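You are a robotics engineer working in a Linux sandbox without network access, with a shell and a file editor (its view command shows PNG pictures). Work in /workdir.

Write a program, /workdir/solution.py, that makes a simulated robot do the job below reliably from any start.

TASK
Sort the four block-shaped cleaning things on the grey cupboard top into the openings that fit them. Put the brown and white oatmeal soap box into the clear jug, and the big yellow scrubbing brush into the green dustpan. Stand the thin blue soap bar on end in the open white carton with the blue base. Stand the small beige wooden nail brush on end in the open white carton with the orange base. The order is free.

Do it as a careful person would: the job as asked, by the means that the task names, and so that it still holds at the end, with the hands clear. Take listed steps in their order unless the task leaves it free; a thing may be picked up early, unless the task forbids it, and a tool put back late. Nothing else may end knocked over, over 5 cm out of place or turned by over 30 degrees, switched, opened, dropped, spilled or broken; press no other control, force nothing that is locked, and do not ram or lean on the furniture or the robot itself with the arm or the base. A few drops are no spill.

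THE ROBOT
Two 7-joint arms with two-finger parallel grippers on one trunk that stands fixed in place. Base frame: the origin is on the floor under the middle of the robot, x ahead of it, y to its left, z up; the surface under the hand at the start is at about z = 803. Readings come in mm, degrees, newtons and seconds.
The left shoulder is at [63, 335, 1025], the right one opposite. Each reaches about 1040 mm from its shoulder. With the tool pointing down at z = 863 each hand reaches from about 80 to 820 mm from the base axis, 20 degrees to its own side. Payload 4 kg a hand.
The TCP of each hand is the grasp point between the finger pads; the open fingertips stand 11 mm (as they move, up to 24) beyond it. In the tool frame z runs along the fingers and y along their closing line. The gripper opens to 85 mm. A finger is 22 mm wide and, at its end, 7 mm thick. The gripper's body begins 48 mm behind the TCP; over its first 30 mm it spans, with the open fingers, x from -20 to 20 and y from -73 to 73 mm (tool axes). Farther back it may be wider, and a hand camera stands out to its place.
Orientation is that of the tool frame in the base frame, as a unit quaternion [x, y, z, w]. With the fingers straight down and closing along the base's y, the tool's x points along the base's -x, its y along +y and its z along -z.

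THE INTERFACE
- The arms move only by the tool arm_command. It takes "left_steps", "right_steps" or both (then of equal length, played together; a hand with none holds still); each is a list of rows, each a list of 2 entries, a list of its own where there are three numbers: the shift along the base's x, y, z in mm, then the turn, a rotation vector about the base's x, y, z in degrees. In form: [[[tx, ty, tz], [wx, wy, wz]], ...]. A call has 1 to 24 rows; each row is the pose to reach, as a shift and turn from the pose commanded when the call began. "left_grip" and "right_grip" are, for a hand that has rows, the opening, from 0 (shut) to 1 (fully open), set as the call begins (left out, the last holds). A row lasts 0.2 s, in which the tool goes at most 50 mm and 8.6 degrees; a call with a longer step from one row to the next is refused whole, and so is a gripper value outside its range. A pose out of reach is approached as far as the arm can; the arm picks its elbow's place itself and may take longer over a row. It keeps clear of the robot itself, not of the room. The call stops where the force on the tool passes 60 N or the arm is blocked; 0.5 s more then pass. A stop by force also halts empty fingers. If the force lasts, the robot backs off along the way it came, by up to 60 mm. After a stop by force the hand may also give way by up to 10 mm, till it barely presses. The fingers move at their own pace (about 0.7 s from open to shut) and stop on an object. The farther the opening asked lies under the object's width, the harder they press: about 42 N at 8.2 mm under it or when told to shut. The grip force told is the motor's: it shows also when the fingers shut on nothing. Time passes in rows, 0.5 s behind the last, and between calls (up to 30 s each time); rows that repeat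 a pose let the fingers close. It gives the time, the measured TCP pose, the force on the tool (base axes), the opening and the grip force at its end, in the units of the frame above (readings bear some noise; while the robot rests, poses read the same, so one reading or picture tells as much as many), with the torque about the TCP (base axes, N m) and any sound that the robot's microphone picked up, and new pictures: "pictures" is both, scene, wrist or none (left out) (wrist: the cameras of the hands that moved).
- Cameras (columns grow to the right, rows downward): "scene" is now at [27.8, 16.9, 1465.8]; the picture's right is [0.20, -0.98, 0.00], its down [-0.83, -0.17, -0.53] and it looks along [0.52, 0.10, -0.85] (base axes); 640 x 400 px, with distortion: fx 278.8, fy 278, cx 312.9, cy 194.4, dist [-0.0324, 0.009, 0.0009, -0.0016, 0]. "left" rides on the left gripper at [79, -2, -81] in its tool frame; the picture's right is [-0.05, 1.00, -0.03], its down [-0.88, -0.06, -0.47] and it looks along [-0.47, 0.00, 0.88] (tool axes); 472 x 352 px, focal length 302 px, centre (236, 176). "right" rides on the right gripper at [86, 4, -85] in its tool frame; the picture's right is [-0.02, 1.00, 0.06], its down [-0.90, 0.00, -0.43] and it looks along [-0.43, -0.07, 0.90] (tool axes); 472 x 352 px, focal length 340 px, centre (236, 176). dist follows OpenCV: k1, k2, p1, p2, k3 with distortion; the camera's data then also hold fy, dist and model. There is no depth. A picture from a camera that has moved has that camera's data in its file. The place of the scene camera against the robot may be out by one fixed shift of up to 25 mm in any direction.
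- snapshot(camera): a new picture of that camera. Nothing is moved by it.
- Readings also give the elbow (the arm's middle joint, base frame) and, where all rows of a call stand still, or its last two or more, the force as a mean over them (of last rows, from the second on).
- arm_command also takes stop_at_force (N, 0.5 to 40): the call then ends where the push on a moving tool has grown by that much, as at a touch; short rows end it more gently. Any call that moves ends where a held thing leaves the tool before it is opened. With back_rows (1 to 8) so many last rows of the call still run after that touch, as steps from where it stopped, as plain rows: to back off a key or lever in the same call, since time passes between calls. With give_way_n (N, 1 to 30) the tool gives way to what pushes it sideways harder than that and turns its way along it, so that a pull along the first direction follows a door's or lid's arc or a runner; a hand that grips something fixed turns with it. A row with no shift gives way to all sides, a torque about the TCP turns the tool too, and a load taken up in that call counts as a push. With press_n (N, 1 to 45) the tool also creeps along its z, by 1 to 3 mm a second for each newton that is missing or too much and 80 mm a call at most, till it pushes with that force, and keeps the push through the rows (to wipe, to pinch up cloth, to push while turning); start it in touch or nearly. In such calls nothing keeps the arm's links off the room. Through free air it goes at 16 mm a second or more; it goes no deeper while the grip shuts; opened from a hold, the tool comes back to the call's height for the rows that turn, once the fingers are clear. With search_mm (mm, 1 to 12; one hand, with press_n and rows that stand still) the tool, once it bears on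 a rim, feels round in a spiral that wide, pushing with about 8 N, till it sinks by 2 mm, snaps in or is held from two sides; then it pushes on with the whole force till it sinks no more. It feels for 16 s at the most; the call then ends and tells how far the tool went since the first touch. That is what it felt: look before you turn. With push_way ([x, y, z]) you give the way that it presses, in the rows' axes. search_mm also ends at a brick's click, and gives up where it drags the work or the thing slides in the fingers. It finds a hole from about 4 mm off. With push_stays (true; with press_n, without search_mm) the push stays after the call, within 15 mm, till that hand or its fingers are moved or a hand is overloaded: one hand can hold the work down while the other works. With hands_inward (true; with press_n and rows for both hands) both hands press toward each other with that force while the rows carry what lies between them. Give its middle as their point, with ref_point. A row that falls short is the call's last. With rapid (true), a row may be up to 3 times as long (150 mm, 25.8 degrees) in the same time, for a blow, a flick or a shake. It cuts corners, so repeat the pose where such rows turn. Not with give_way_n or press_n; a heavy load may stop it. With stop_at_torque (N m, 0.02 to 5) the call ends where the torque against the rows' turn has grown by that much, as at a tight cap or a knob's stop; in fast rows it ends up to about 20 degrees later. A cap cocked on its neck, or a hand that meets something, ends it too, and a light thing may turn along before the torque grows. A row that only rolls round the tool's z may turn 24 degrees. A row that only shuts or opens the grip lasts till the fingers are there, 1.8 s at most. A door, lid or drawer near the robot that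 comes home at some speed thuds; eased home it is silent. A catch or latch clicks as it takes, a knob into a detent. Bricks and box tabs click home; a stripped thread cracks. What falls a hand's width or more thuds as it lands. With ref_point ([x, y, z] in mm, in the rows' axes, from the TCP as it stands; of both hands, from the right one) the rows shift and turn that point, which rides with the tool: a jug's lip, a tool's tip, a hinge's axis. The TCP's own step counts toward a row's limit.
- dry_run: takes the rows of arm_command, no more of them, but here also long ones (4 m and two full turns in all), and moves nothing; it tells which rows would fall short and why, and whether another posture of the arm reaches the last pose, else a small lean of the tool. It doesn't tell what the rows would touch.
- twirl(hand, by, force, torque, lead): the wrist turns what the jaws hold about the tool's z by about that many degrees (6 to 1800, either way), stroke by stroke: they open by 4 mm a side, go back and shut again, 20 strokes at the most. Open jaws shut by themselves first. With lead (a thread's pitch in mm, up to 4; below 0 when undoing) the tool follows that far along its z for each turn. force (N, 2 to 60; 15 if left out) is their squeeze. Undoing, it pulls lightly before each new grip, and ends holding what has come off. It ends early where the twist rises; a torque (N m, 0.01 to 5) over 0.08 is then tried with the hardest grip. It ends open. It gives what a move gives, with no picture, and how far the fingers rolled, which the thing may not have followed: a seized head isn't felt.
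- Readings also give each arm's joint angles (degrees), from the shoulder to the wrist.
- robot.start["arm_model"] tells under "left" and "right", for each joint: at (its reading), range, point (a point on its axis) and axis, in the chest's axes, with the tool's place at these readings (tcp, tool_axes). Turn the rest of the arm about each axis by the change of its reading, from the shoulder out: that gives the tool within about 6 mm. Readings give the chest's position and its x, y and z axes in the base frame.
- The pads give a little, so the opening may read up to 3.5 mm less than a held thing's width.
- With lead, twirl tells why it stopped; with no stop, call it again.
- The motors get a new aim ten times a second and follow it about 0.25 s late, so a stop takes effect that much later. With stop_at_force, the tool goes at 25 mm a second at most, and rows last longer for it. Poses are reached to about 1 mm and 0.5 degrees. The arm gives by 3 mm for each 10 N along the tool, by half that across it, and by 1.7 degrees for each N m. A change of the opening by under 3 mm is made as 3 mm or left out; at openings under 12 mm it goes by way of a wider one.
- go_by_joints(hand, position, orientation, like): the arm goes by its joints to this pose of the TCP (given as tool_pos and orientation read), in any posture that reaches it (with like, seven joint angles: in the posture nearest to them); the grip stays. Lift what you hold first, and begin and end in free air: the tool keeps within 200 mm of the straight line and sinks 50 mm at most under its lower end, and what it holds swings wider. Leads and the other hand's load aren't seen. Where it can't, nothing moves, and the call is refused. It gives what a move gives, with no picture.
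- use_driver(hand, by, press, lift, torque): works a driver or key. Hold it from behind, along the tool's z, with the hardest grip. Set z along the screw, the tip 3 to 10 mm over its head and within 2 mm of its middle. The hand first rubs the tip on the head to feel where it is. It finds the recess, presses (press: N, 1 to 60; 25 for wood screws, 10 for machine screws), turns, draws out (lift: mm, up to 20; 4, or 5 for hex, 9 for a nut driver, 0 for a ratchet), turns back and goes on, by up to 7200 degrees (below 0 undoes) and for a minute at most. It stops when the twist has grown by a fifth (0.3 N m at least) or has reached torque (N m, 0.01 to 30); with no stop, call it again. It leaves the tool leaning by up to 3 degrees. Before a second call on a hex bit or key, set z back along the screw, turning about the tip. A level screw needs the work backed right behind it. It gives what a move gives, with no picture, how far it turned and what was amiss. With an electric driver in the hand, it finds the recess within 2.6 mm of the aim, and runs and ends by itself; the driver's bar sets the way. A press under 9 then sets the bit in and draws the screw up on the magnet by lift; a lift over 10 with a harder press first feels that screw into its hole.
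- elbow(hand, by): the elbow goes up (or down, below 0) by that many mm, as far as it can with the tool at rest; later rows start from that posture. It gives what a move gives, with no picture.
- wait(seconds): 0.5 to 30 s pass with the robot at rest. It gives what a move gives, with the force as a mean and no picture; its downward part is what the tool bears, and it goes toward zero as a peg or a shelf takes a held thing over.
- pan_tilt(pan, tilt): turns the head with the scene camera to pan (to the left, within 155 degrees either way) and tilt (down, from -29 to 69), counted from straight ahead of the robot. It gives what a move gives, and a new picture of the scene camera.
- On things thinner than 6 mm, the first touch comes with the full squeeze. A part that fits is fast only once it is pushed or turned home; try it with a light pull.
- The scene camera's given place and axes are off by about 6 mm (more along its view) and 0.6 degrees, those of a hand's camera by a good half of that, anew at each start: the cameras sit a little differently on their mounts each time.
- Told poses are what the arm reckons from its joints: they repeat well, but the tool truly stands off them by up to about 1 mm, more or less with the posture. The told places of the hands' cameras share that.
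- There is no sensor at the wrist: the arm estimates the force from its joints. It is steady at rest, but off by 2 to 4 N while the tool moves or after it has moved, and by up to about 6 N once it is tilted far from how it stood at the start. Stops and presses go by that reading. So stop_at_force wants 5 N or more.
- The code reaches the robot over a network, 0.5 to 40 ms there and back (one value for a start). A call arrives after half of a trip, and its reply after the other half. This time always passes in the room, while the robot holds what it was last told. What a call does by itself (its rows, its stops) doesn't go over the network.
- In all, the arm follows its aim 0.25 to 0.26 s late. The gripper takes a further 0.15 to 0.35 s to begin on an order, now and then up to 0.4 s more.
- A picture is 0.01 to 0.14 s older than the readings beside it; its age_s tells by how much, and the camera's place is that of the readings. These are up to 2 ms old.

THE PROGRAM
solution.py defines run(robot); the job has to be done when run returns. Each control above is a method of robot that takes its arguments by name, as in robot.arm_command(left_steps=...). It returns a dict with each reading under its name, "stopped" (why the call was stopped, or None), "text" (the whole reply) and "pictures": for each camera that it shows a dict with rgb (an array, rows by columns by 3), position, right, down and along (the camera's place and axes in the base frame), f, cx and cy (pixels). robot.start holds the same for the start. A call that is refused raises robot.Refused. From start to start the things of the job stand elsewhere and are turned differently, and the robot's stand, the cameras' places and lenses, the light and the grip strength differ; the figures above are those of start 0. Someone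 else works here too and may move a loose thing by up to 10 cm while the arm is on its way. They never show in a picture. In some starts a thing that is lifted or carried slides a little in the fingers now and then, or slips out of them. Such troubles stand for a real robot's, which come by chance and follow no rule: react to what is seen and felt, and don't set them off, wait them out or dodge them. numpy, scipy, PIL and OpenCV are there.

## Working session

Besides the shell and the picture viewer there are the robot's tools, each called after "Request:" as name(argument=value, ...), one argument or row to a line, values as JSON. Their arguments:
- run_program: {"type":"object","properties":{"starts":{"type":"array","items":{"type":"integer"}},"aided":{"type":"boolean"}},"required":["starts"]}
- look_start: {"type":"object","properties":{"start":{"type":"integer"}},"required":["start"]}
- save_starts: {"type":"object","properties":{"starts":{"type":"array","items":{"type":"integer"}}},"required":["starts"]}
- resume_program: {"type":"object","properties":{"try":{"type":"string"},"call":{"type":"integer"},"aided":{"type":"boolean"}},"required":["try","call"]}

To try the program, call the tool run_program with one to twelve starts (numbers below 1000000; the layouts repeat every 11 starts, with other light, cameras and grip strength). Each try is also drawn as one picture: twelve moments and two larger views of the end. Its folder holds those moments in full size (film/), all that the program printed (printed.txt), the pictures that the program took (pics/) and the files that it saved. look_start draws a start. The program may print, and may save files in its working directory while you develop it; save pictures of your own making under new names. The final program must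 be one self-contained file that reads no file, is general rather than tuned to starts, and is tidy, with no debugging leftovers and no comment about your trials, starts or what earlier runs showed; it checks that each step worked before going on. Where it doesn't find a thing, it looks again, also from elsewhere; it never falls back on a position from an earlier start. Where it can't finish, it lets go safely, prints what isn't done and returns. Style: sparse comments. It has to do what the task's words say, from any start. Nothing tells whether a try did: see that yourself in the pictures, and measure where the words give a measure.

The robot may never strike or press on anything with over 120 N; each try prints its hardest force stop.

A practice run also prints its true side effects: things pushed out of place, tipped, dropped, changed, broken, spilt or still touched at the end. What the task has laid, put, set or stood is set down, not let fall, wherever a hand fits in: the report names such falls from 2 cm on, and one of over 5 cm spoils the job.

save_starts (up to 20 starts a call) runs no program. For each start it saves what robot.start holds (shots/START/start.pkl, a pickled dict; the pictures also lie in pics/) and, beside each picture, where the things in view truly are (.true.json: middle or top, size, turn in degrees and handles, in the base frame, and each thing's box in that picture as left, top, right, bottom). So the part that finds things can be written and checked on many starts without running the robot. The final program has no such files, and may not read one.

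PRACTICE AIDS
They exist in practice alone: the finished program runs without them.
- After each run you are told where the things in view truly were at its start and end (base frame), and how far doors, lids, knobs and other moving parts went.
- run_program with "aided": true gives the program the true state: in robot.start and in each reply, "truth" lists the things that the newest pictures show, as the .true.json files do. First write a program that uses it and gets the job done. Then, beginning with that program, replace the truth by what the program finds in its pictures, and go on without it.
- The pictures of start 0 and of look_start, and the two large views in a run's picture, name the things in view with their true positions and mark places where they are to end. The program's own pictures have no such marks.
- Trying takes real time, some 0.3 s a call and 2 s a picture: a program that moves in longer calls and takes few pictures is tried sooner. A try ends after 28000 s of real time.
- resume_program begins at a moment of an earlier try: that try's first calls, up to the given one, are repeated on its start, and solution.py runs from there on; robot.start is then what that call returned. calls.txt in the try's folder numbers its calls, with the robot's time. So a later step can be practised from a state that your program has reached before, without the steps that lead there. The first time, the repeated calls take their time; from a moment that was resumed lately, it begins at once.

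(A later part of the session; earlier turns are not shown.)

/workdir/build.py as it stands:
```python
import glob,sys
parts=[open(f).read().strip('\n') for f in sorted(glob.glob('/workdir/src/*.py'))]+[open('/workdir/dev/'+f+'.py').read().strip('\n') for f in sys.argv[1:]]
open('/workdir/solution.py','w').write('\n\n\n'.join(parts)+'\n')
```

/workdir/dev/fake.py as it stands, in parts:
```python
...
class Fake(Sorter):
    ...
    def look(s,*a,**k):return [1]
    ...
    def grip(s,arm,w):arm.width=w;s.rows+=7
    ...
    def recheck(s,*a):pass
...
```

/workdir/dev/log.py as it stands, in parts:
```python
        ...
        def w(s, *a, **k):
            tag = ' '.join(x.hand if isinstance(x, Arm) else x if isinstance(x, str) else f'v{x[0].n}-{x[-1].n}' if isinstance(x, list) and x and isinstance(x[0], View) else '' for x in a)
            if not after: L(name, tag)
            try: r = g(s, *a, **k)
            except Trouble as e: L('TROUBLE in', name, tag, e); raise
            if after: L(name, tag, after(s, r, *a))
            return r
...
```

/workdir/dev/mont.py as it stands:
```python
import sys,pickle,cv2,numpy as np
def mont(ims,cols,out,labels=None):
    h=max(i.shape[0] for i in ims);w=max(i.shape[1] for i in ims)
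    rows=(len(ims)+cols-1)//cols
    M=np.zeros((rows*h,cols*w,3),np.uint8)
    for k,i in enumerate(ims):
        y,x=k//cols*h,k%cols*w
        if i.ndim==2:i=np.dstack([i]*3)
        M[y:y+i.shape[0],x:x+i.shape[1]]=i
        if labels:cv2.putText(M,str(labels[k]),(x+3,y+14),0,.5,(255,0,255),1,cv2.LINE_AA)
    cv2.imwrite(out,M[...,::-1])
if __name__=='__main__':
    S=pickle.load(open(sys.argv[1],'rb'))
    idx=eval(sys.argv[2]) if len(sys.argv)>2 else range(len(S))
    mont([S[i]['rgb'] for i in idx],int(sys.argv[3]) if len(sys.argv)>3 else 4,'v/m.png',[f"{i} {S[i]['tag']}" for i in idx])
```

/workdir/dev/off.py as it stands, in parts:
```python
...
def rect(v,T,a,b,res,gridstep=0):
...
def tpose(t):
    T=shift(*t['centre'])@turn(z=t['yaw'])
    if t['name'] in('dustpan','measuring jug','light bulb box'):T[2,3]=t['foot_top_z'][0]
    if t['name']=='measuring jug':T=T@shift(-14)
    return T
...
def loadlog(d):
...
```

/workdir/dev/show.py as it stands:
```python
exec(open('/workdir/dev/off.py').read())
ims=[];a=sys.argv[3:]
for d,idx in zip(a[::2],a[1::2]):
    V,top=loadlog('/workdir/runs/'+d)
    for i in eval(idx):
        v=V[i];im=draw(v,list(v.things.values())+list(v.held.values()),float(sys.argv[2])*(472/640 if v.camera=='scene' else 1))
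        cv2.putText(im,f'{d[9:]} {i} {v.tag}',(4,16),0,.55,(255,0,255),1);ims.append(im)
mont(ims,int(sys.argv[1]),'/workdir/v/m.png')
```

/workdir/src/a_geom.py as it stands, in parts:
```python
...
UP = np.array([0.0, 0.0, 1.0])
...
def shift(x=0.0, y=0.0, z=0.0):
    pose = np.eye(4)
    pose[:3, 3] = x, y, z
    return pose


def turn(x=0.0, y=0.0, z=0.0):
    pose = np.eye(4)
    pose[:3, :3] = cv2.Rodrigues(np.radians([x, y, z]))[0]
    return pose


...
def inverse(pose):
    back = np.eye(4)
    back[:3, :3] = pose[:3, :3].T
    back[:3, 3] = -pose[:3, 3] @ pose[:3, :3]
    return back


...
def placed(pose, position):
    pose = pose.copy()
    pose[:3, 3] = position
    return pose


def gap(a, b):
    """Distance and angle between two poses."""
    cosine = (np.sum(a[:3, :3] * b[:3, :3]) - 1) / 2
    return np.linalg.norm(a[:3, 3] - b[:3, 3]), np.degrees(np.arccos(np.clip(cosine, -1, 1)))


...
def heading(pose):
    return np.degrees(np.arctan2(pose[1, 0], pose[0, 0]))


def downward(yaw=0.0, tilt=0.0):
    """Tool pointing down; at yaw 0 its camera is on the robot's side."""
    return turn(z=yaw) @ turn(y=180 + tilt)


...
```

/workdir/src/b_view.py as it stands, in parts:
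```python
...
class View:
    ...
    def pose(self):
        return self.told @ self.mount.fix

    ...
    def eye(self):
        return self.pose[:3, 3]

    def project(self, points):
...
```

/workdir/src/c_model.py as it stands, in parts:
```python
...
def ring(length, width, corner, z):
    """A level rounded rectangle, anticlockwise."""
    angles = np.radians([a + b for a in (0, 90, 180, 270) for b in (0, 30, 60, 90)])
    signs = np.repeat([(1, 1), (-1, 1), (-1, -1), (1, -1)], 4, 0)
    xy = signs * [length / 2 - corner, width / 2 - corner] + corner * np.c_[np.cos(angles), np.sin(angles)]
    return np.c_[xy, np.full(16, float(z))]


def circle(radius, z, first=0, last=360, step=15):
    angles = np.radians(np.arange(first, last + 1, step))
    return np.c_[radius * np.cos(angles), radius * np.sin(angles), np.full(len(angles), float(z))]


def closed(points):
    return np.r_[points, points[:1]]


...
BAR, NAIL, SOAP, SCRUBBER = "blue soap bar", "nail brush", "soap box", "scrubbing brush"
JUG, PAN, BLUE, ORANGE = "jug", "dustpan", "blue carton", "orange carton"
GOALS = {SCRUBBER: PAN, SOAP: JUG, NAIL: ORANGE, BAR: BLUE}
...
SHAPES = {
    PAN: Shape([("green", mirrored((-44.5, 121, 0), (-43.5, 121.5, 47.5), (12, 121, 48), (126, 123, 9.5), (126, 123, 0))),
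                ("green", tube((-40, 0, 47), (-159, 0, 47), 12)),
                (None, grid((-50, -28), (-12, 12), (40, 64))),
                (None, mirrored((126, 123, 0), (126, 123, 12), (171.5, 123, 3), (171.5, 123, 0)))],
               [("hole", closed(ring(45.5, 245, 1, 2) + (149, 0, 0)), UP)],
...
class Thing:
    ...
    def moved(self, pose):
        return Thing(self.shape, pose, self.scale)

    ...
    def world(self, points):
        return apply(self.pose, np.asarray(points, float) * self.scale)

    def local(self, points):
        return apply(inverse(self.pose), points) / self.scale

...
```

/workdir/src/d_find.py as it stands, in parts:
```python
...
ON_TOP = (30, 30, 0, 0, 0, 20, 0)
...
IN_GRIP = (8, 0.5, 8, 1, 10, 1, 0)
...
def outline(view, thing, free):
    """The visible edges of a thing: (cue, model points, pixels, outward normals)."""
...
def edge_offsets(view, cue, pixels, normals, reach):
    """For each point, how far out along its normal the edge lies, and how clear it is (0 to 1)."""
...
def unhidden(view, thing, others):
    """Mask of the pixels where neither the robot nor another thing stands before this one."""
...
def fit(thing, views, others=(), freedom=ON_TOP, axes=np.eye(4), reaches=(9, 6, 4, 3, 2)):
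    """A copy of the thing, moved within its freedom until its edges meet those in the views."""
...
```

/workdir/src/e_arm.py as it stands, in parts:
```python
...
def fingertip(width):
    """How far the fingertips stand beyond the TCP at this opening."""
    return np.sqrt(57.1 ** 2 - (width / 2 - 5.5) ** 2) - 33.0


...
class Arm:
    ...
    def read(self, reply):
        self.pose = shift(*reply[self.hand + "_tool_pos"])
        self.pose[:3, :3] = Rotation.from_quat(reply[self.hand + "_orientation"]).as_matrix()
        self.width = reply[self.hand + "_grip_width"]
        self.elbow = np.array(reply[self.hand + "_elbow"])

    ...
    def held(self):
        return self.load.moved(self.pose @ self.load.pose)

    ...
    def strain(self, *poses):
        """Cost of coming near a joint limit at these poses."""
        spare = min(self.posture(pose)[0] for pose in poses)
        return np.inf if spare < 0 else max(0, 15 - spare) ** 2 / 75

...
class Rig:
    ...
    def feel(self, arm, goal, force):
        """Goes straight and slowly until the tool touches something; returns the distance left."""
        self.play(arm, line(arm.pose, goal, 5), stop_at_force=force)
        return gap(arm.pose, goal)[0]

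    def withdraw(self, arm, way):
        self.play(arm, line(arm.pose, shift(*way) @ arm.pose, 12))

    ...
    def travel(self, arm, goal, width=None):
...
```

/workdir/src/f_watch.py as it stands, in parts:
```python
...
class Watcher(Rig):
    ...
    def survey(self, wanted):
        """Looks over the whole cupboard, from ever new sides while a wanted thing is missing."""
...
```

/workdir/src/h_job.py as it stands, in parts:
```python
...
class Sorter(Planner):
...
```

```bash
cd /workdir && export OMP_NUM_THREADS=1 OPENBLAS_NUM_THREADS=1 && head -14 runs/012_start11/printed.txt; cat > t13.py <<'E'
exec(open('/workdir/dev/off.py').read())
for d in ['008_start%d'%i for i in range(6)]+['011_start11']:
    V,top=loadlog('/workdir/runs/'+d)
    v=V[12];o=[]
    for n in (BLUE,ORANGE):
        c=v.things[n];T=[t for w in V[1:12] for t in w.truth if t['name']=='light bulb box']
        t=min(T,key=lambda t:np.linalg.norm(t['centre']-c.position))
        oth=[x for k,x in v.things.items() if k!=n]
        sc=[fit(c.moved(placed(turn(z=t['yaw']+k),c.position)),V[1:12],oth,reaches=(5,3,2,2)).score for k in (0,90,180,270)]
        o.append(f"{n[:4]} dyaw {(heading(c.pose)-t['yaw']+180)%360-180:.0f} size {t.get('size')} {np.round(np.array(sc)*100).astype(int)}")
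    print(d,*o)
print(t)
E
python t13.py
```

```text
blue toolx 6 15 0 [  8.1   0.1 117.7] yaw -0 sc 0.63 tilt 3.4/3
blue toolx 6 -15 0 [-11.    1.  116.1] yaw -1 sc 0.59 tilt 1.3/2
blue tooly 6 0 24 [ -0.3  24.  117.6] yaw -0 sc 0.63 tilt 1.0/0
blue tooly 6 0 -24 [  0.1 -12.1 116.3] yaw 0 sc 0.68 tilt 5.0/5
blue toolx 6 13 21 [  7.6  18.9 117.5] yaw 2 sc 0.62 tilt 1.2/0
blue toolx 6 -13 21 [ -9.5  21.1 117.9] yaw -2 sc 0.61 tilt 1.4/0
blue toolx 6 -13 -21 [-10.4 -16.6 118.5] yaw 0 sc 0.69 tilt 0.3/0
blue toolx 6 13 -21 [  7.7 -16.8 118.6] yaw 0 sc 0.72 tilt 0.3/0
blue toolx 20 15 0 [  8.3  -0.8 117.1] yaw -0 sc 0.63 tilt 3.2/3
blue toolx 20 -15 0 [-10.7   0.1 116.6] yaw -0 sc 0.58 tilt 2.0/3
blue tooly 20 0 20 [ -0.   17.8 117.5] yaw 1 sc 0.61 tilt 0.8/1
blue tooly 20 0 -20 [ -0.2 -10.1 117.5] yaw -1 sc 0.66 tilt 1.7/2
blue tooly 35 0 17 [ -0.2  16.8 117.9] yaw -0 sc 0.59 tilt 1.3/0
blue tooly 35 0 -17 [  0.3  -9.1 118.4] yaw -1 sc 0.66 tilt 1.6/2
008_start0 blue dyaw 1 size [62.0, 62.0, 118.0] [63 50 54 53] oran dyaw 90 size [62.0, 62.0, 118.0] [53 63 51 53]
008_start1 blue dyaw -0 size [62.0, 62.0, 118.0] [70 61 54 60] oran dyaw 91 size [62.0, 62.0, 118.0] [58 66 60 65]
008_start2 blue dyaw -0 size [62.0, 62.0, 118.0] [64 45 51 50] oran dyaw 89 size [62.0, 62.0, 118.0] [51 62 50 50]
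008_start3 blue dyaw -0 size [62.0, 62.0, 118.0] [63 46 50 47] oran dyaw 91 size [62.0, 62.0, 118.0] [43 62 44 56]
008_start4 blue dyaw 0 size [62.0, 62.0, 118.0] [73 55 58 56] oran dyaw 90 size [62.0, 62.0, 118.0] [58 66 55 56]
008_start5 blue dyaw -0 size [62.0, 62.0, 118.0] [69 51 56 52] oran dyaw 92 size [62.0, 62.0, 118.0] [56 58 54 54]
011_start11 blue dyaw -0 size [62.0, 62.0, 118.0] [72 52 63 56] oran dyaw 90 size [62.0, 62.0, 118.0] [51 66 51 52]
{'name': 'light bulb box', 'centre': [319.0, 70.0, 862.0], 'size': [62.0, 62.0, 118.0], 'yaw': 16.0, 'tilt': 0, 'foot_top_z': [803.0, 921.0]}
```

```bash
cd /workdir && export OMP_NUM_THREADS=1 OPENBLAS_NUM_THREADS=1 && cat dev/shapefit.py; cat > t14.py <<'E'
exec(open('/workdir/dev/off.py').read())
ims=[]
for n in (BLUE,ORANGE):
  k=0
  for d in ['008_start%d'%i for i in (0,1,2,4,5)]:
    V,top=loadlog('/workdir/runs/'+d)
    for i,v in enumerate(V):
        if v.camera=='scene' or n not in v.things: continue
        c=v.things[n];e=v.eye-c.world((0,0,120))
        if np.linalg.norm(e)>260 or e[2]/np.linalg.norm(e)<.95 or k>=4: continue
        T=[t for t in v.truth if t['name']=='light bulb box']
        t=min(T,key=lambda t:np.linalg.norm(t['centre']-c.position))
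        P=tpose(t)@shift(z=120.5)
        px=v.project(P[:3,3])
        if not(40<px[0]<430 and 40<px[1]<230):continue
        ims.append(rect(v,P,40,40,0.18,5));k+=1;break
mont(ims,4,'/workdir/v/m.png')
E
python t14.py
```

```text
exec(open('/workdir/dev/off.py').read())
def tthings(tr):
    inv={v:k for k,v in TN.items()}
    return [(t['name'],Thing(SHAPES[inv[t['name']]],tpose(t))) for t in tr if t['name'] in inv]
class Q:
    def __init__(s,solids,lines=()): s.solids,s.lines,s.hides=solids,lines,True
def shapefit(name,build,p0,starts=range(12),steps=(3,1.5,.7),refit=False):
    D=[]
    for s in starts:
        V=[v for v in loadcal(f'runs/006_start{s}')];tt=tthings(V[0].truth)
        for n,th in tt:
            if n==name and (WHICH is None or np.argmax(band_colours(th,V,[]))==WHICH):
                oth=[o for _,o in tt if o is not th];D.append([th,V,[unhidden(v,th,oth) for v in V],oth])
    def score(p,w):
        sh=build(*p);a=n=0
        for th,V,Ms,_ in D:
            t=Thing(sh,th.pose)
            for v,m in zip(V,Ms):
                for cue,pts,px,nr in outline(v,t,m):
                    o,c=edge_offsets(v,cue,px,nr,4);a+=np.sum(c*np.exp(-(o/w)**2));n+=len(o)
        return a/n
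    p=np.array(p0,float)
    for st in steps:
        w=max(1.2,st*.8)
        if refit:
            for d in D:d[0]=fit(Thing(build(*p),d[0].pose),d[1],d[3],reaches=(3,2))
        b=score(p,w)
        for i in range(len(p)):
            for sg in (1,-1):
                ok=False
                while True:
                    q=p.copy();q[i]+=sg*st;s=score(q,w)
                    if s>b+2e-4:b,p,ok=s,q,True
                    else:break
                if ok:break
        print(name,st,round(b,3),p,flush=True)
WHICH=None
```

View /workdir/v/m.png

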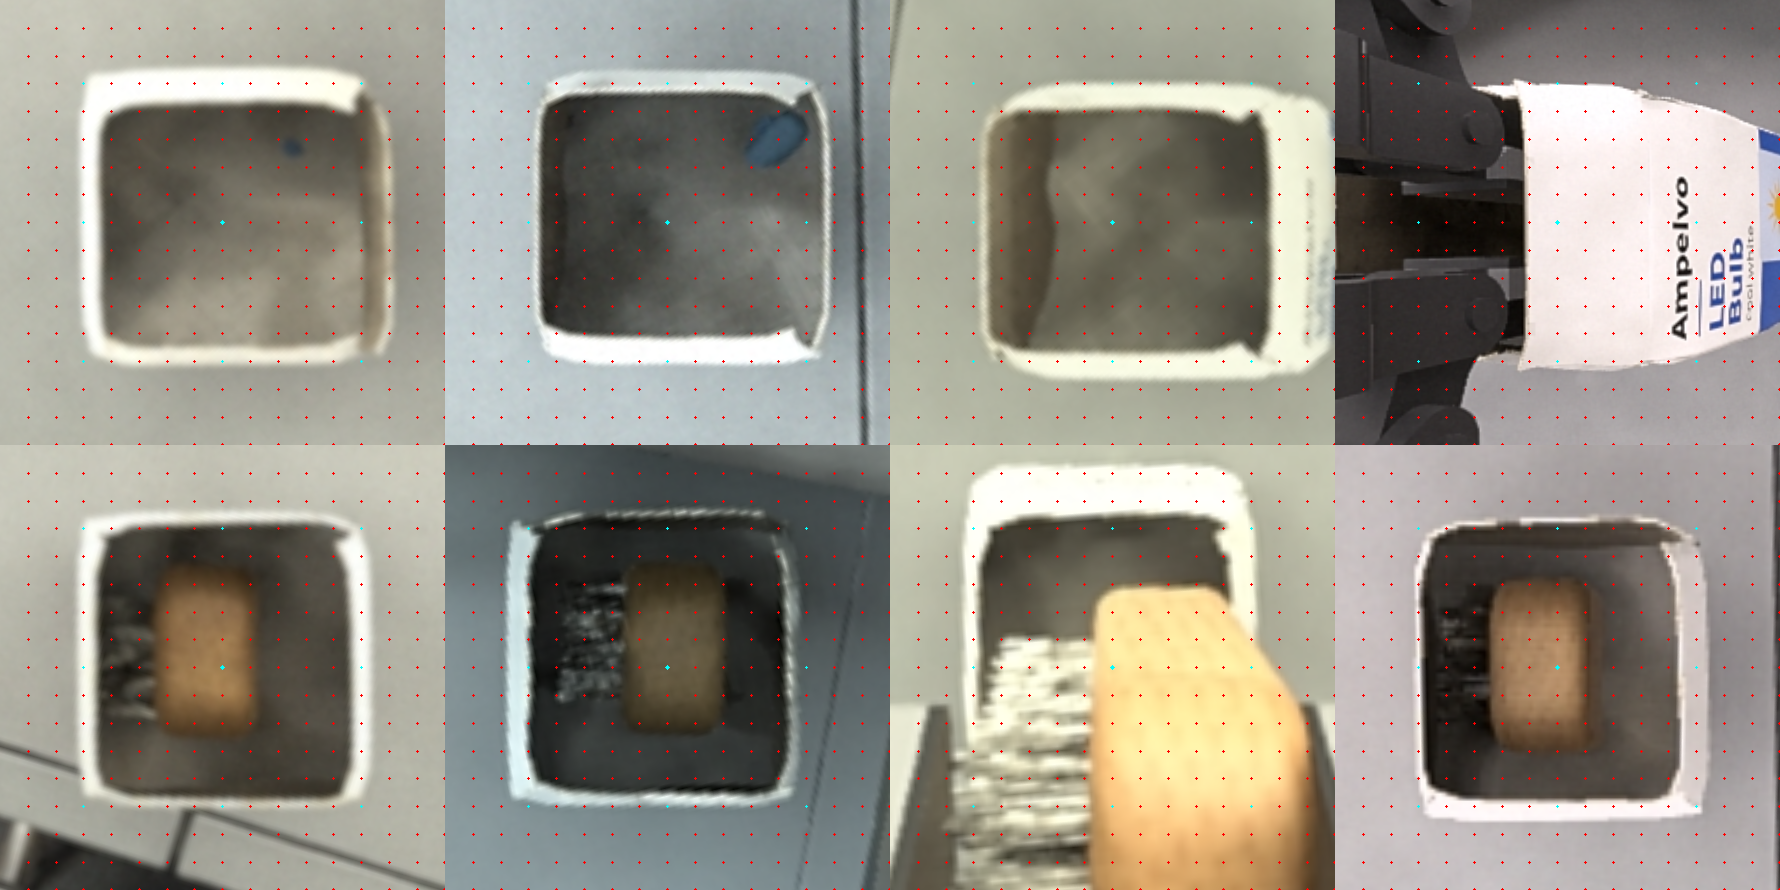

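```bash
cd /workdir && W=130 ./lg 008_start2 184 208 a; echo; W=130 ./lg 008_start3 166 175 a;  W=200 ./lg 008_start3 276 530; echo;  W=150 ./lg 008_start5 145 212 a
```

```text
 185.5 . arm_c r 6 {} [ 583. -17. 1071.] w 34.3 F [ 0. -0. -2.] q [ 22 41 -30 48 27 90 127] 
 186.5 recheck jug v30 err[ 1.3 -0.4 0.4] tilt 0/0 jug 0.55 n375 d7.3 | blue c 0.76 n64 d2.1 | blue s 0.87 n78 d0.9
 186.5 lower right soap box jug 
 187.5 . arm_c r 2 {'saf': 8} [ 582. -18. 1067.] w 34.1 F [-0. 1. -2.] q [ 21 40 -31 50 27 87 130] 
 192.9 . arm_c r 24 {'saf': 6} [582. -18. 954.] w 34.1 F [-0. 0. -1.] q [ 19 43 -30 67 29 70 125] 
 195.2 . arm_c r 9 {'saf': 6} [582. -17. 915.] w 34.1 F [-0. 0. -2.] q [ 19 45 -30 70 30 65 124] 
 196.8 . arm_c r 1 {'right_grip': 0.45} [582. -17. 914.] w 34.3 F [-1. -0. -2.] q [ 19 45 -30 70 30 65 124] 
 200.1 . arm_c r 14 {} [ 582. -18. 1071.] w 37.9 F [0. 0. 1.] q [ 21 40 -32 49 27 89 131] heard=thud
 204.7 . arm_c r 20 {} [ 548. -47. 1045.] w 37.9 F [ 0. -0. 0.] q [26 23 -5 81 2 58 -2] 
 206.0 . arm_c r 1 {'right_grip': 1.0} [ 548. -47. 1044.] w 85.2 F [0. 0. 0.] q [26 23 -5 81 2 58 -2] 
 207.0 recheck jug v32 err[32.3 -0.4 0.4] tilt 0/0 jug 0.11 n533 d1.8
 207.0 TROUBLE in check_stowed right soap box the jug does not show where it was
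 207.0 TROUBLE in stow right soap box the jug does not show where it was
 207.0 survey 

 166.8 recheck scrubbing brush v29 err[-1.2 -0. 0.3] tilt 0/0 scrubb 0.76 n196 d0.3 | soap b 0.51 n262 d0.6 | jug 0.41 n116 d3.6
 170.2 . arm_c l 14 {'saf': 8} [422. 104. 891.] w 43.9 F [0. 1. 2.] q [ 2 34 -44 103 28 55 114] 
 171.3 . arm_c l 1 {'left_grip': 0.18} [422. 104. 891.] w 25.6 F [0. 2. 2.] q [ 2 34 -44 103 28 55 114] 
 172.5 . arm_c l 15 {} [422. 104. 939.] w 15.2 F [ 1. 0. -1.] q [ 0 30 -47 99 24 62 118] STOP stopped in row 5 (left hand): the he
 172.5 TROUBLE in pick scrubbing brush the left hand has lost what it held
 172.5 survey 
 276.1 recheck dustpan v48 err[1.1 1. 0.3] tilt 0/0 dustpa 0.55 n559 d0.6
 276.1 recheck scrubbing brush v48 err[-0.4 -0.3 0.3] tilt 0/0 scrubb 0.73 n199 d1.9 | dustpa 0.55 n559 d0.0
 276.1 check_stowed left scrubbing brush FINAL [41.1 -1.6 45.7] tilt 0
 276.1 pick soap box
 276.1 plan_pick soap box right lean/roll [0. 0.] at [ 0. 0. 11.1] w 80 cost 0.0
 286.6 recheck soap box v50 err[-0.1 0.4 0.3] tilt 0/0 soap b 0.53 n323 d1.6 | nail b 0.70 n36 d8.4 | jug 0.38 n27 d9.0
 292.9 recheck soap box v52 err[-0.3 0.3 0.3] tilt 0/0 soap b 0.49 n357 d0.9 | nail b 0.70 n36 d8.5 | jug 0.33 n8 d5.9
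 301.1 hand_over right 
 311.0 measure right v54-56 moved 2.0 score 0.40 at [-1. 0. 12.7] err[-1. -0.2 -0.2] tilt 45/46
 320.7 inspect left
 325.9 measure left v57-59 moved 1.8 score 0.52 at [ 7.5 0. 50.9] err[ 0. -0.4 -1.1] tilt 44/45
 325.9 stow left soap box 
 338.8 recheck jug v60 err[-1.1 -0.9 0.8] tilt 0/0 jug 0.49 n461 d2.2 | blue c 0.74 n69 d13.6
 338.8 TROUBLE in stow left soap box the blue carton does not show where it was
 338.8 survey 
 390.2 take_stock v62-72 dustpa 0.58 [517. 345. 806.] | blue c 0.65 [ 578. -149. 806.] | orange 0.65 [616. -63. 806.] | blue s 0.77 [ 530. -299. 811.] | nail b 0.77 [ 439. -214. 823.] | jug 0.55 [586.
 390.2 stow left soap box 
 395.9 inspect left
 408.7 measure left v75-77 moved 14.7 score 0.48 at [ 2.3 0. 57.6] err[-1.1 -0.1 -0.5] tilt 45/45
 408.7 stow left soap box 
 419.7 recheck jug v78 err[-0.4 -1. 0.8] tilt 0/0 jug 0.52 n452 d2.2 | blue c 0.74 n69 d13.4
 419.7 TROUBLE in stow left soap box the blue carton does not show where it was
 419.7 survey 
 470.7 take_stock v80-90 dustpa 0.60 [517. 345. 806.] | blue c 0.64 [ 579. -148. 806.] | orange 0.63 [616. -63. 806.] | blue s 0.77 [ 530. -299. 811.] | nail b 0.78 [ 439. -214. 823.] | jug 0.54 [586.
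 470.7 stow left soap box 
 472.4 TROUBLE in stow left soap box the left hand has lost what it held
 472.4 survey 
 525.6 take_stock v91-101 dustpa 0.62 [517. 345. 806.] | blue c 0.66 [ 578. -148. 806.] | orange 0.64 [616. -63. 806.] | blue s 0.76 [ 530. -299. 811.] | nail b 0.85 [ 439. -214. 823.] | jug 0.56 [586
 525.6 pick soap box
 525.6 TROUBLE in plan_pick soap box there is no room for the fingers around it
 525.6 TROUBLE in pick soap box there is no room for the fingers around it
 525.6 survey 

 146.7 . arm_c l 15 {} [451. -8. 993.] w 60.9 F [-2. 2. -2.] q [ 29 32 -21 75 11 75 95] 
 146.7 hand_over left 
 152.4 . arm_c l 24 {} [ 426. 7. 1014.] w 60.9 F [ 1. 3. -2.] q [ 24 19 4 100 -41 60 -24] 
 154.7 . arm_c l 9 {} [ 417. 13. 1021.] w 60.9 F [-2. 0. -1.] q [ 21 19 9 106 -56 64 -65] 
 156.0 . arm_c r 1 {'right_grip': 0.64} [ 300. -560. 1180.] w 53.9 F [ 1. -0. 1.] q [-7 2 39 80 -2 98 86] 
 160.0 . arm_c r 17 {} [ 421. -100. 1121.] w 54.5 F [ 0. 1. -0.] q [ 15 13 17 96 -49 85 9] 
 161.0 measure left v24-26 moved 37.9 score 0.39 at [-1.2 0. 8.3] err[ 1.2 -0.1 -23.8] tilt 50/89
 161.0 hand_over left 
 165.9 . arm_c r 17 {} [ 300. -561. 1180.] w 54.5 F [-0. 1. -0.] q [-12 2 34 80 -1 98 86] 
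 167.2 . arm_c r 1 {'right_grip': 1.0} [ 300. -560. 1180.] w 85.3 F [-0. 1. -0.] q [-12 2 34 80 -1 98 86] 
 172.3 . arm_c l 23 {} [ 415. 13. 1019.] w 60.9 F [-0. 5. -2.] q [ -1 25 -8 123 -82 63 136] 
 173.5 . arm_c r 1 {'right_grip': 0.64} [ 300. -560. 1180.] w 54.5 F [-0. 1. -0.] q [-12 2 34 80 -1 98 86] 
 178.8 . arm_c r 24 {} [ 385. -253. 1105.] w 54.5 F [-0. 1. 0.] q [ 6 9 38 106 -46 95 -82] 
 181.3 . arm_c r 10 {} [ 418. -132. 1075.] w 54.5 F [-1. 2. 0.] q [ 15 21 38 118 -70 94 -132] 
 182.3 measure left v27-29 moved 53.6 score 0.46 at [-2.9 0. 32.5] err[-0.3 0.2 -1. ] tilt 60/58
 182.3 TROUBLE in hand_over left the right hand finds no clear way
 182.3 survey 
 188.5 . arm_c r 24 {} [ 333. -440. 1151.] w 54.5 F [-1. 0. 0.] q [ -5 3 36 88 -17 101 16] 
 191.0 . arm_c r 10 {} [ 300. -560. 1180.] w 54.5 F [ 0. 0. -0.] q [-11 3 36 80 -1 98 86] 
 192.3 . arm_c r 1 {'right_grip': 1.0} [ 300. -560. 1180.] w 85.3 F [ 0. 0. -0.] q [-10 3 36 80 -1 98 86] 
 194.1 . arm_c l 2 {'saf': 15} [ 415. 40. 1026.] w 60.9 F [-1. 4. -2.] q [ -1 20 -6 121 -74 62 126] 
 197.3 . arm_c l 13 {} [ 396. 355. 1110.] w 60.9 F [ 0. 0. -3.] q [ 1 3 6 92 0 85 45] 
 202.1 . arm_c l 16 {} [ 416. 108. 1140.] w 60.9 F [-0. 2. -2.] q [ 23 12 -20 78 13 87 113] 
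 205.3 . arm_c l 10 {} [ 486. 150. 1116.] w 50.5 F [ 2. 1. -1.] q [ 29 26 -4 62 14 100 60] STOP stopped in row 10 (left hand): the held thing left the
 205.3 TROUBLE in survey the left hand has lost what it held
 205.3 survey 
 209.2 . arm_c l 17 {} [ 300. 561. 1180.] w 53.1 F [-0. 0. -1.] q [-16 2 31 80 -1 98 86] 
 210.4 . arm_c l 1 {'left_grip': 1.0} [ 300. 560. 1180.] w 85.3 F [-0. 1. -2.] q [-16 2 30 80 -1 98 86] 
```

```bash
cd /workdir && cp dev/probe.py dev/probe_carton.py && cat > dev/probe.py <<'E'
def _work(s):
    np.set_printoptions(precision=1, suppress=True, linewidth=220)
    s.survey(SHAPES)
    name = JUG; arm = s.arms[0]
    for axis in (0, 30, 60, 90, 135):
        c = s.things[name]
        T = min((c.pose @ downward(axis + k) for k in (0, 180)), key=lambda T: arm.strain(shift(z=150) @ T) + gap(T, downward(90))[1] / 90)
        s.travel(arm, shift(z=230) @ T, 15)
        s.recheck(s.look(arm), name)
        T = placed(T, s.things[name].position)
        out = []
        for d in (50, 55, 60, 66, 72, 80):
            s.feel(arm, shift(z=145 - d + 22.5) @ T, 8)
            s.grip(arm, 60); w = arm.width
            out.append(f'{145 - (arm.pose[2, 3] - T[2, 3] - fingertip(w)):.1f}:{w:.1f}')
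            s.grip(arm, 15)
        s.withdraw(arm, UP * 140)
        V = s.look(arm); s.recheck(V, name)
        print(name, axis, *out, 'tcp in model', s.things[name].local(T[:3, 3]), 'yaw %.1f' % heading(inverse(s.things[name].pose) @ T))
Sorter.work = _work
E
python build.py probe log; grep -h -A4 "lower .* soap box jug" runs/008*/log.txt | grep -E "lower|_grip'" | cut -c1-100
```

```text
 265.0 lower left soap box jug 
 275.0   . arm_c l 1 {'left_grip': 0.45} [563. 105. 912.] w 38.0 F [-0.  1.  3.] q [ 18  40 -11  75 
 270.1 lower left soap box jug 
 280.1   . arm_c l 1 {'left_grip': 0.45} [530.  55. 898.] w 37.5 F [ 0.  2. -2.] q [ 10  44 -36  79 
 186.5 lower right soap box jug 
 196.8   . arm_c r 1 {'right_grip': 0.45} [582. -17. 914.] w 34.3 F [-1. -0. -2.] q [ 19  45 -30  70
 251.4 lower left soap box jug 
 261.8   . arm_c l 1 {'left_grip': 0.45} [578.  36. 913.] w 38.0 F [ 1. -3.  0.] q [ 12  51 -40  63 
 347.8 lower right soap box jug 
 357.8   . arm_c r 1 {'right_grip': 0.45} [576.  50. 912.] w 37.7 F [-0.  2.  1.] q [ 33  47 -14  62
```

Request:
run_program(
  starts=[1],
  aided=true,
)

```text
start 1: the program ran to its end; ended at 200 s after 92 calls; force stops 0; side effects: jug was pushed out of place; jug is still touched; picture: runs/013_start1/film.png
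truly, at the start (base frame, mm): blue soap bar middle [334.0, -57.0, 796.0], turned 30.0 degrees; light bulb box middle [339.0, -191.0, 850.0], turned -89.0 degrees; nail brush middle [528.0, -186.0, 808.0], turned 123.0 degrees; light bulb box middle [642.0, -205.0, 850.0], turned 13.0 degrees; soap box middle [506.0, -72.0, 808.0], turned 94.0 degrees; measuring jug middle [510.0, 51.0, 864.0], turned -171.0 degrees; scrubbing brush middle [358.0, 62.0, 833.0], turned 116.0 degrees; dustpan middle [505.0, 312.0, 823.0], turned 176.0 degrees
truly, at the end (base frame, mm): blue soap bar middle [334.0, -57.0, 796.0], turned 30.0 degrees; light bulb box middle [339.0, -191.0, 850.0], turned -89.0 degrees; nail brush middle [528.0, -186.0, 808.0], turned 123.0 degrees; light bulb box middle [642.0, -205.0, 850.0], turned 13.0 degrees; soap box middle [506.0, -72.0, 808.0], turned 94.0 degrees; measuring jug middle [511.0, 50.0, 1003.0], turned -171.0 degrees; scrubbing brush middle [358.0, 62.0, 833.0], turned 116.0 degrees; dustpan middle [505.0, 312.0, 823.0], turned 176.0 degrees
jug 0 49.2:45.6 54.5:41.5 59.9:38.1 67.0:29.4 72.3:18.3 73.0:16.7 tcp in model [ 0.2 -0.2  0. ] yaw 0.4
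aceback (most recent call last):
  File "solution.py", line 1551, in run
    try: _run(robot)
         ~~~~^^^^^^^
  File "solution.py", line 1457, in run
    sorter.work()
    ~~~~~~~~~~~^^
  File "solution.py", line 1479, in _work
    V = s.look(arm); s.recheck(V, name)
                     ~~~~~~~~~^^^^^^^^^
  File "solution.py", line 1541, in _rc
    try: return rc(s, views, name, *a, **k)
                ~~^^^^^^^^^^^^^^^^^^^^^^^^^
  File "solution.py", line 1076, in recheck
    raise Trouble(f"the {name} does not show where it was")
<run_path>.Trouble: the jug does not show where it was
```

```bash
cd /workdir && export OMP_NUM_THREADS=1 OPENBLAS_NUM_THREADS=1 && W=200 ./lg 008_start3 530 1200 | grep -E "recheck" | awk '!s[$3]++'; python dev/show.py 3 1.4 008_start3 "[60,146,91]" 008_start5 "[24,25,26]"
```

```text
 594.9 recheck nail brush v113 err[-0.2 -0.1 0.3] tilt 0/0 nail b 0.75 n141 d0.5 | blue c 0.62 n157 d1.2 | blue c 0.61 n74 d12.5
 865.5 recheck blue soap bar v165 err[-0.1 0.1 0.8] tilt 0/0 blue s 0.69 n109 d0.4 | blue c 0.50 n193 d1.1 | blue c 0.53 n88 d13.5
```

View /workdir/v/m.png

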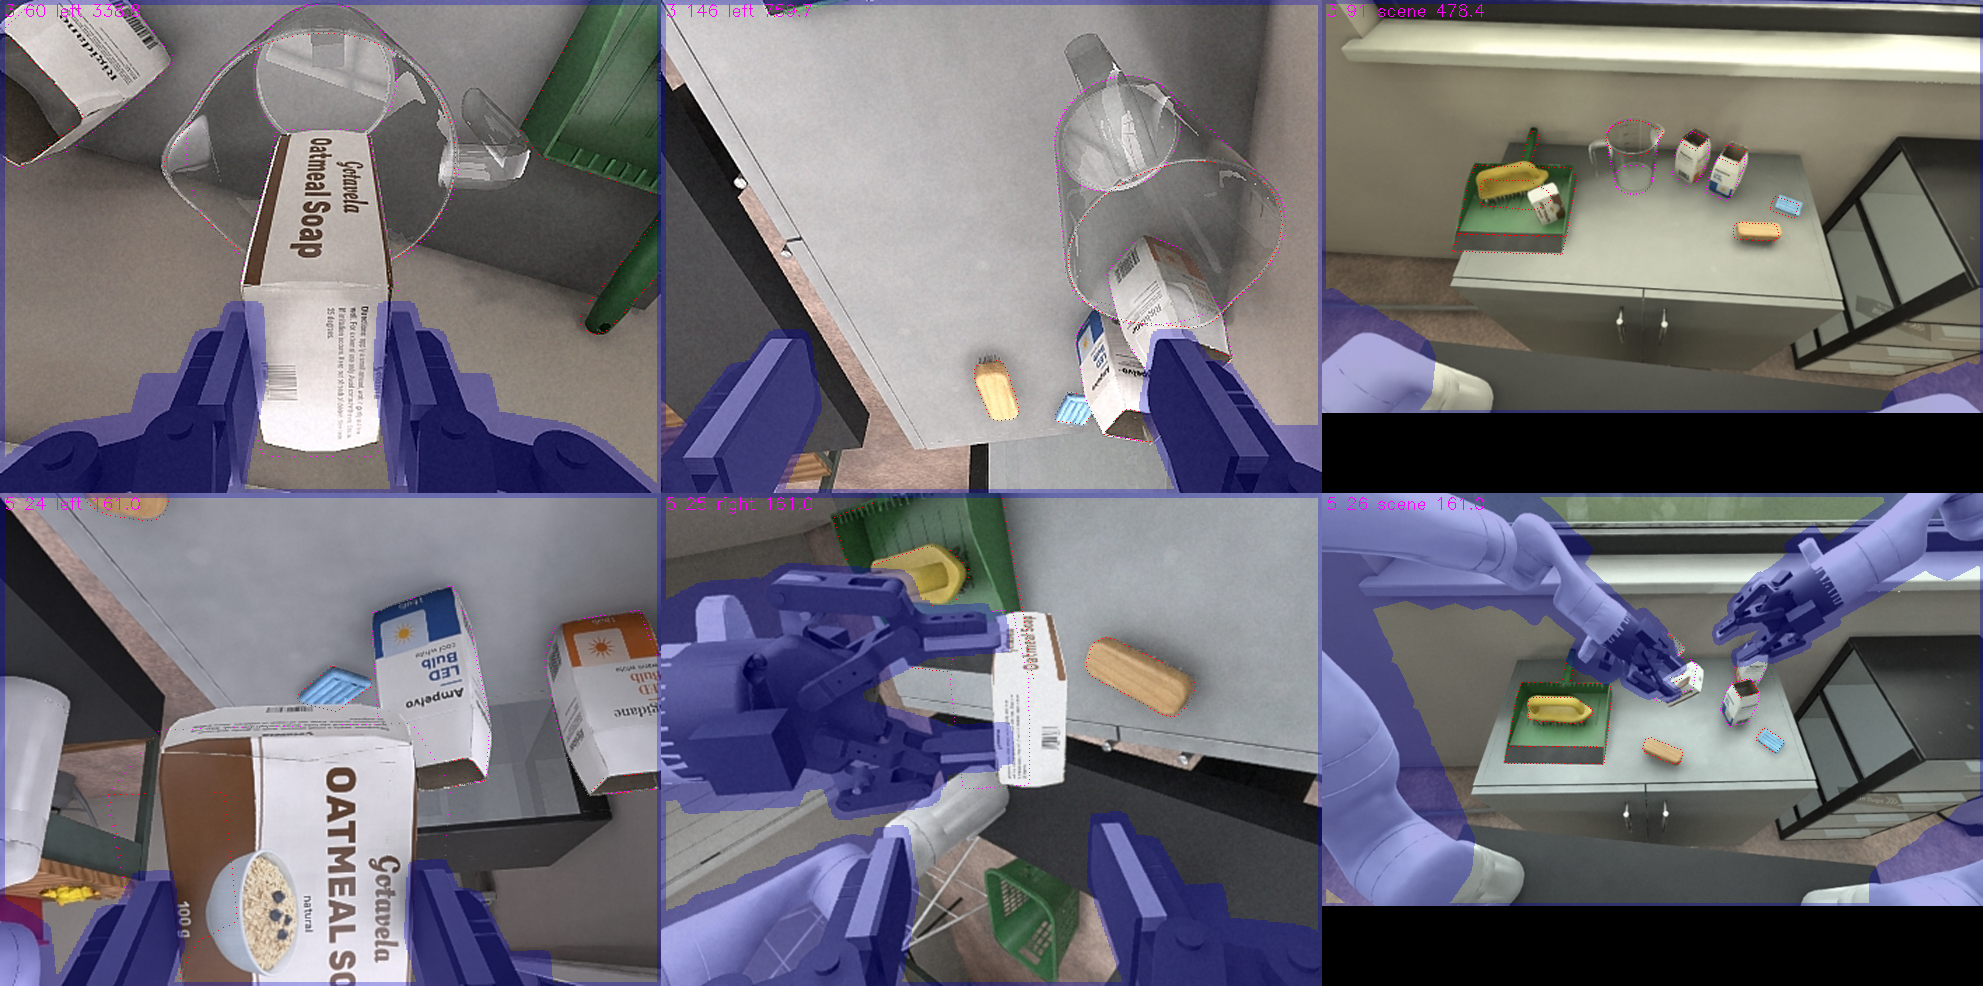

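```bash
cd /workdir && export OMP_NUM_THREADS=1 OPENBLAS_NUM_THREADS=1 && cat > dev/shapefit2.py <<'E'
exec(open('/workdir/dev/off.py').read())
import re
class Q:
    def __init__(s,solids,lines=()): s.solids,s.lines,s.hides=solids,lines,True
def groups(name,runs):
    D=[]
    for d in runs:
        V,top=loadlog('/workdir/runs/'+d);ns=0
        for l in open(f'/workdir/runs/{d}/log.txt'):
            if m:=re.search(r'take_stock v(\d+)-(\d+)',l):
                a,b=int(m[1]),int(m[2]);ns+=1
                if ns==1:D.append([V[b+1].things[name],V[a:b+1],[t for n,t in V[b+1].things.items() if n!=name],ON_TOP,np.eye(4)])
            elif (m:=re.search(rf'recheck {name} v(\d+) err\[(.*?)\]',l)) and np.abs(np.array(m[2].split(),float)).max()<4:
                v=V[int(m[1])]
                if name in GOALS and v.things[name].pose[2,2]<.9:continue
                D.append([v.things[name],V[int(m[1]):int(m[1])+2],[t for n,t in v.things.items() if n!=name]+list(v.held.values()),ON_TOP,np.eye(4)])
            elif m:=re.search(r'measure (\w+) v(\d+)-(\d+) moved ([\d.]+)',l):
                vs=V[int(m[2]):int(m[3])+1]
                if name in vs[-1].held and float(m[4])<8:D.append([vs[-1].held[name],vs,[],IN_GRIP,vs[-1].arms[m[1]][0]])
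    return D
def shapefit(D,build,p0,steps=(2,1.5,1,.6)):
    def score(p,w):
        sh=build(*p);a=n=0
        for (th,V,*_),Ms in zip(D,MS):
            t=Thing(sh,th.pose)
            for v,m in zip(V,Ms):
                for cue,pts,px,nr in outline(v,t,m):
                    o,c=edge_offsets(v,cue,px,nr,4);a+=np.sum(c*np.exp(-(o/w)**2));n+=len(o)
        return a/n
    p=np.array(p0,float)
    for st in steps:
        w=max(1.3,st)
        for d in D:d[0]=fit(Thing(build(*p),d[0].pose),*d[1:],reaches=(6,4,3,2))
        MS=[[unhidden(v,d[0],d[2]) for v in d[1]] for d in D]
        b=b0=score(p,w)
        for i in range(len(p)):
            for sg in (1,-1):
                ok=False
                while True:
                    q=p.copy();q[i]+=sg*st;s=score(q,w)
                    if s>b+3e-4:b,p,ok=s,q,True
                    else:break
                if ok:break
        print(st,round(b0,3),round(b,3),p,flush=True)
    print([round(fit(Thing(build(*p),d[0].pose),*d[1:],reaches=(3,2)).score*100) for d in D])
def carton(a,b,c,d,h,e,f,x,y,z,g,i):
    return Q([("plain",np.r_[ring(a,b,3,0),ring(c,d,3,h),ring(e,f,3,z-.5)+(x,y,0)])],[("hole",closed(ring(g,i,3,z)+(x,y,0)),UP)])
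R=['008_start%d'%i for i in range(6)]
w=sys.argv[1]
if w=='blue':shapefit(groups(BLUE,R),carton,[59,58,61.5,61,78,45,51,0,-2.3,120.5,44,49.5])
if w=='orange':shapefit(groups(ORANGE,R),carton,[59,58,61.5,61,78,46,51,0,-2.3,120.5,45,50])
if w=='soap':
    def soap(l,w,t,l2,w2,t2,e,y0,y1,x1,r,cy,cx,z):
        return Q([("plain",np.concatenate([ring(l,w,2,s*t2) for s in(1,-1)]+[ring(l2,w2,2,s*t) for s in(1,-1)]+[ring(l2-e,w2-e,2,s*17) for s in(1,-1)]))],
          [("warm", closed(np.r_[[(-x1, y0, z), (-x1, y1, t), (x1, y1, t), (x1, y0, z)],circle(r, 17, 195, 345, 30)[::-1] + (cx, cy, 0)]), UP)])
    shapefit(groups(SOAP,R),soap,[92,62,15.5,89,59,6,20,-10,-29,44,18,-5,0,16])
E
time ( (python dev/shapefit2.py blue; python dev/shapefit2.py orange) > /tmp/a.txt & python dev/shapefit2.py soap; wait); cat /tmp/a.txt
```

```text
2 0.661 0.663 [ 90.   62.   15.5  89.   59.    4.   20.  -10.  -29.   44.   18.   -5.    0.   16. ]
1.5 0.595 0.6 [ 90.   62.   15.5  90.5  59.    4.   20.  -10.  -29.   44.   18.   -5.    0.   16. ]
1 0.569 0.572 [ 90.   62.   15.5  90.5  59.    3.   20.  -10.  -29.   45.   18.   -5.    0.   16. ]
0.6 0.574 0.588 [ 90.   62.   15.5  90.5  59.    3.   20.  -10.  -29.6  45.   18.   -4.4   0.   16. ]
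[67, 54, 44, 62, 62, 65, 56, 49, 74, 68, 68, 61, 55, 62, 73, 68, 63, 49, 60, 69, 67, 69, 61, 58, 55, 66, 63, 47, 65, 47, 62, 62]
2 0.726 0.736 [ 57.   58.   61.5  61.   78.   43.   51.    0.   -2.3 120.5  44.   49.5]
1.5 0.664 0.673 [ 58.5  58.   61.5  61.   79.5  43.   51.    0.   -2.3 120.5  44.   51. ]
1 0.64 0.642 [ 58.5  58.   61.5  61.   80.5  43.   51.    0.   -2.3 120.5  43.   51. ]
0.6 0.642 0.646 [ 58.5  58.   61.5  61.   80.5  43.   51.    0.   -2.3 120.5  43.6  50.4]
[65, 71, 66, 71, 64, 75, 67, 72, 74, 67, 76, 67, 65, 71, 67, 68]
2 0.695 0.701 [ 57.   58.   61.5  59.   76.   46.   49.    0.   -2.3 120.5  45.   50. ]
1.5 0.629 0.634 [ 57.   58.   61.5  59.   76.   46.   49.    0.   -2.3 120.5  45.   48.5]
1 0.597 0.599 [ 58.   58.   61.5  59.   75.   46.   49.    0.   -2.3 120.5  45.   48.5]
0.6 0.599 0.606 [ 58.   58.   60.9  59.6  75.   46.   49.    0.6  -2.3 120.5  45.6  48.5]
[64, 54, 68, 66, 69, 72, 68, 66, 75, 68, 71, 65, 72, 62, 69, 72]
real	0m16.169s
user	0m28.770s
sys	0m1.774s
```

```bash
cd /workdir && export OMP_NUM_THREADS=1 OPENBLAS_NUM_THREADS=1 && grep take_stock runs/008_start3/log.txt | sed -n '6,9p' | grep -o -E "(soap b|scrubb)[^|]*"; python dev/show.py 3 1.4 008_start3 "[103,104,105,106,107,102]"
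```

```text
scrubb 0.58 [512. 365. 848.] sc1.03 
soap b 0.65 [526. 427. 835.] tilt175
scrubb 0.59 [513. 365. 848.] sc1.03 
soap b 0.64 [526. 427. 835.] tilt175
scrubb 0.58 [513. 365. 848.] sc1.03 
soap b 0.64 [526. 427. 835.] tilt175
scrubb 0.57 [513. 365. 848.] sc1.03 
soap b 0.64 [526. 428. 835.] tilt175
```

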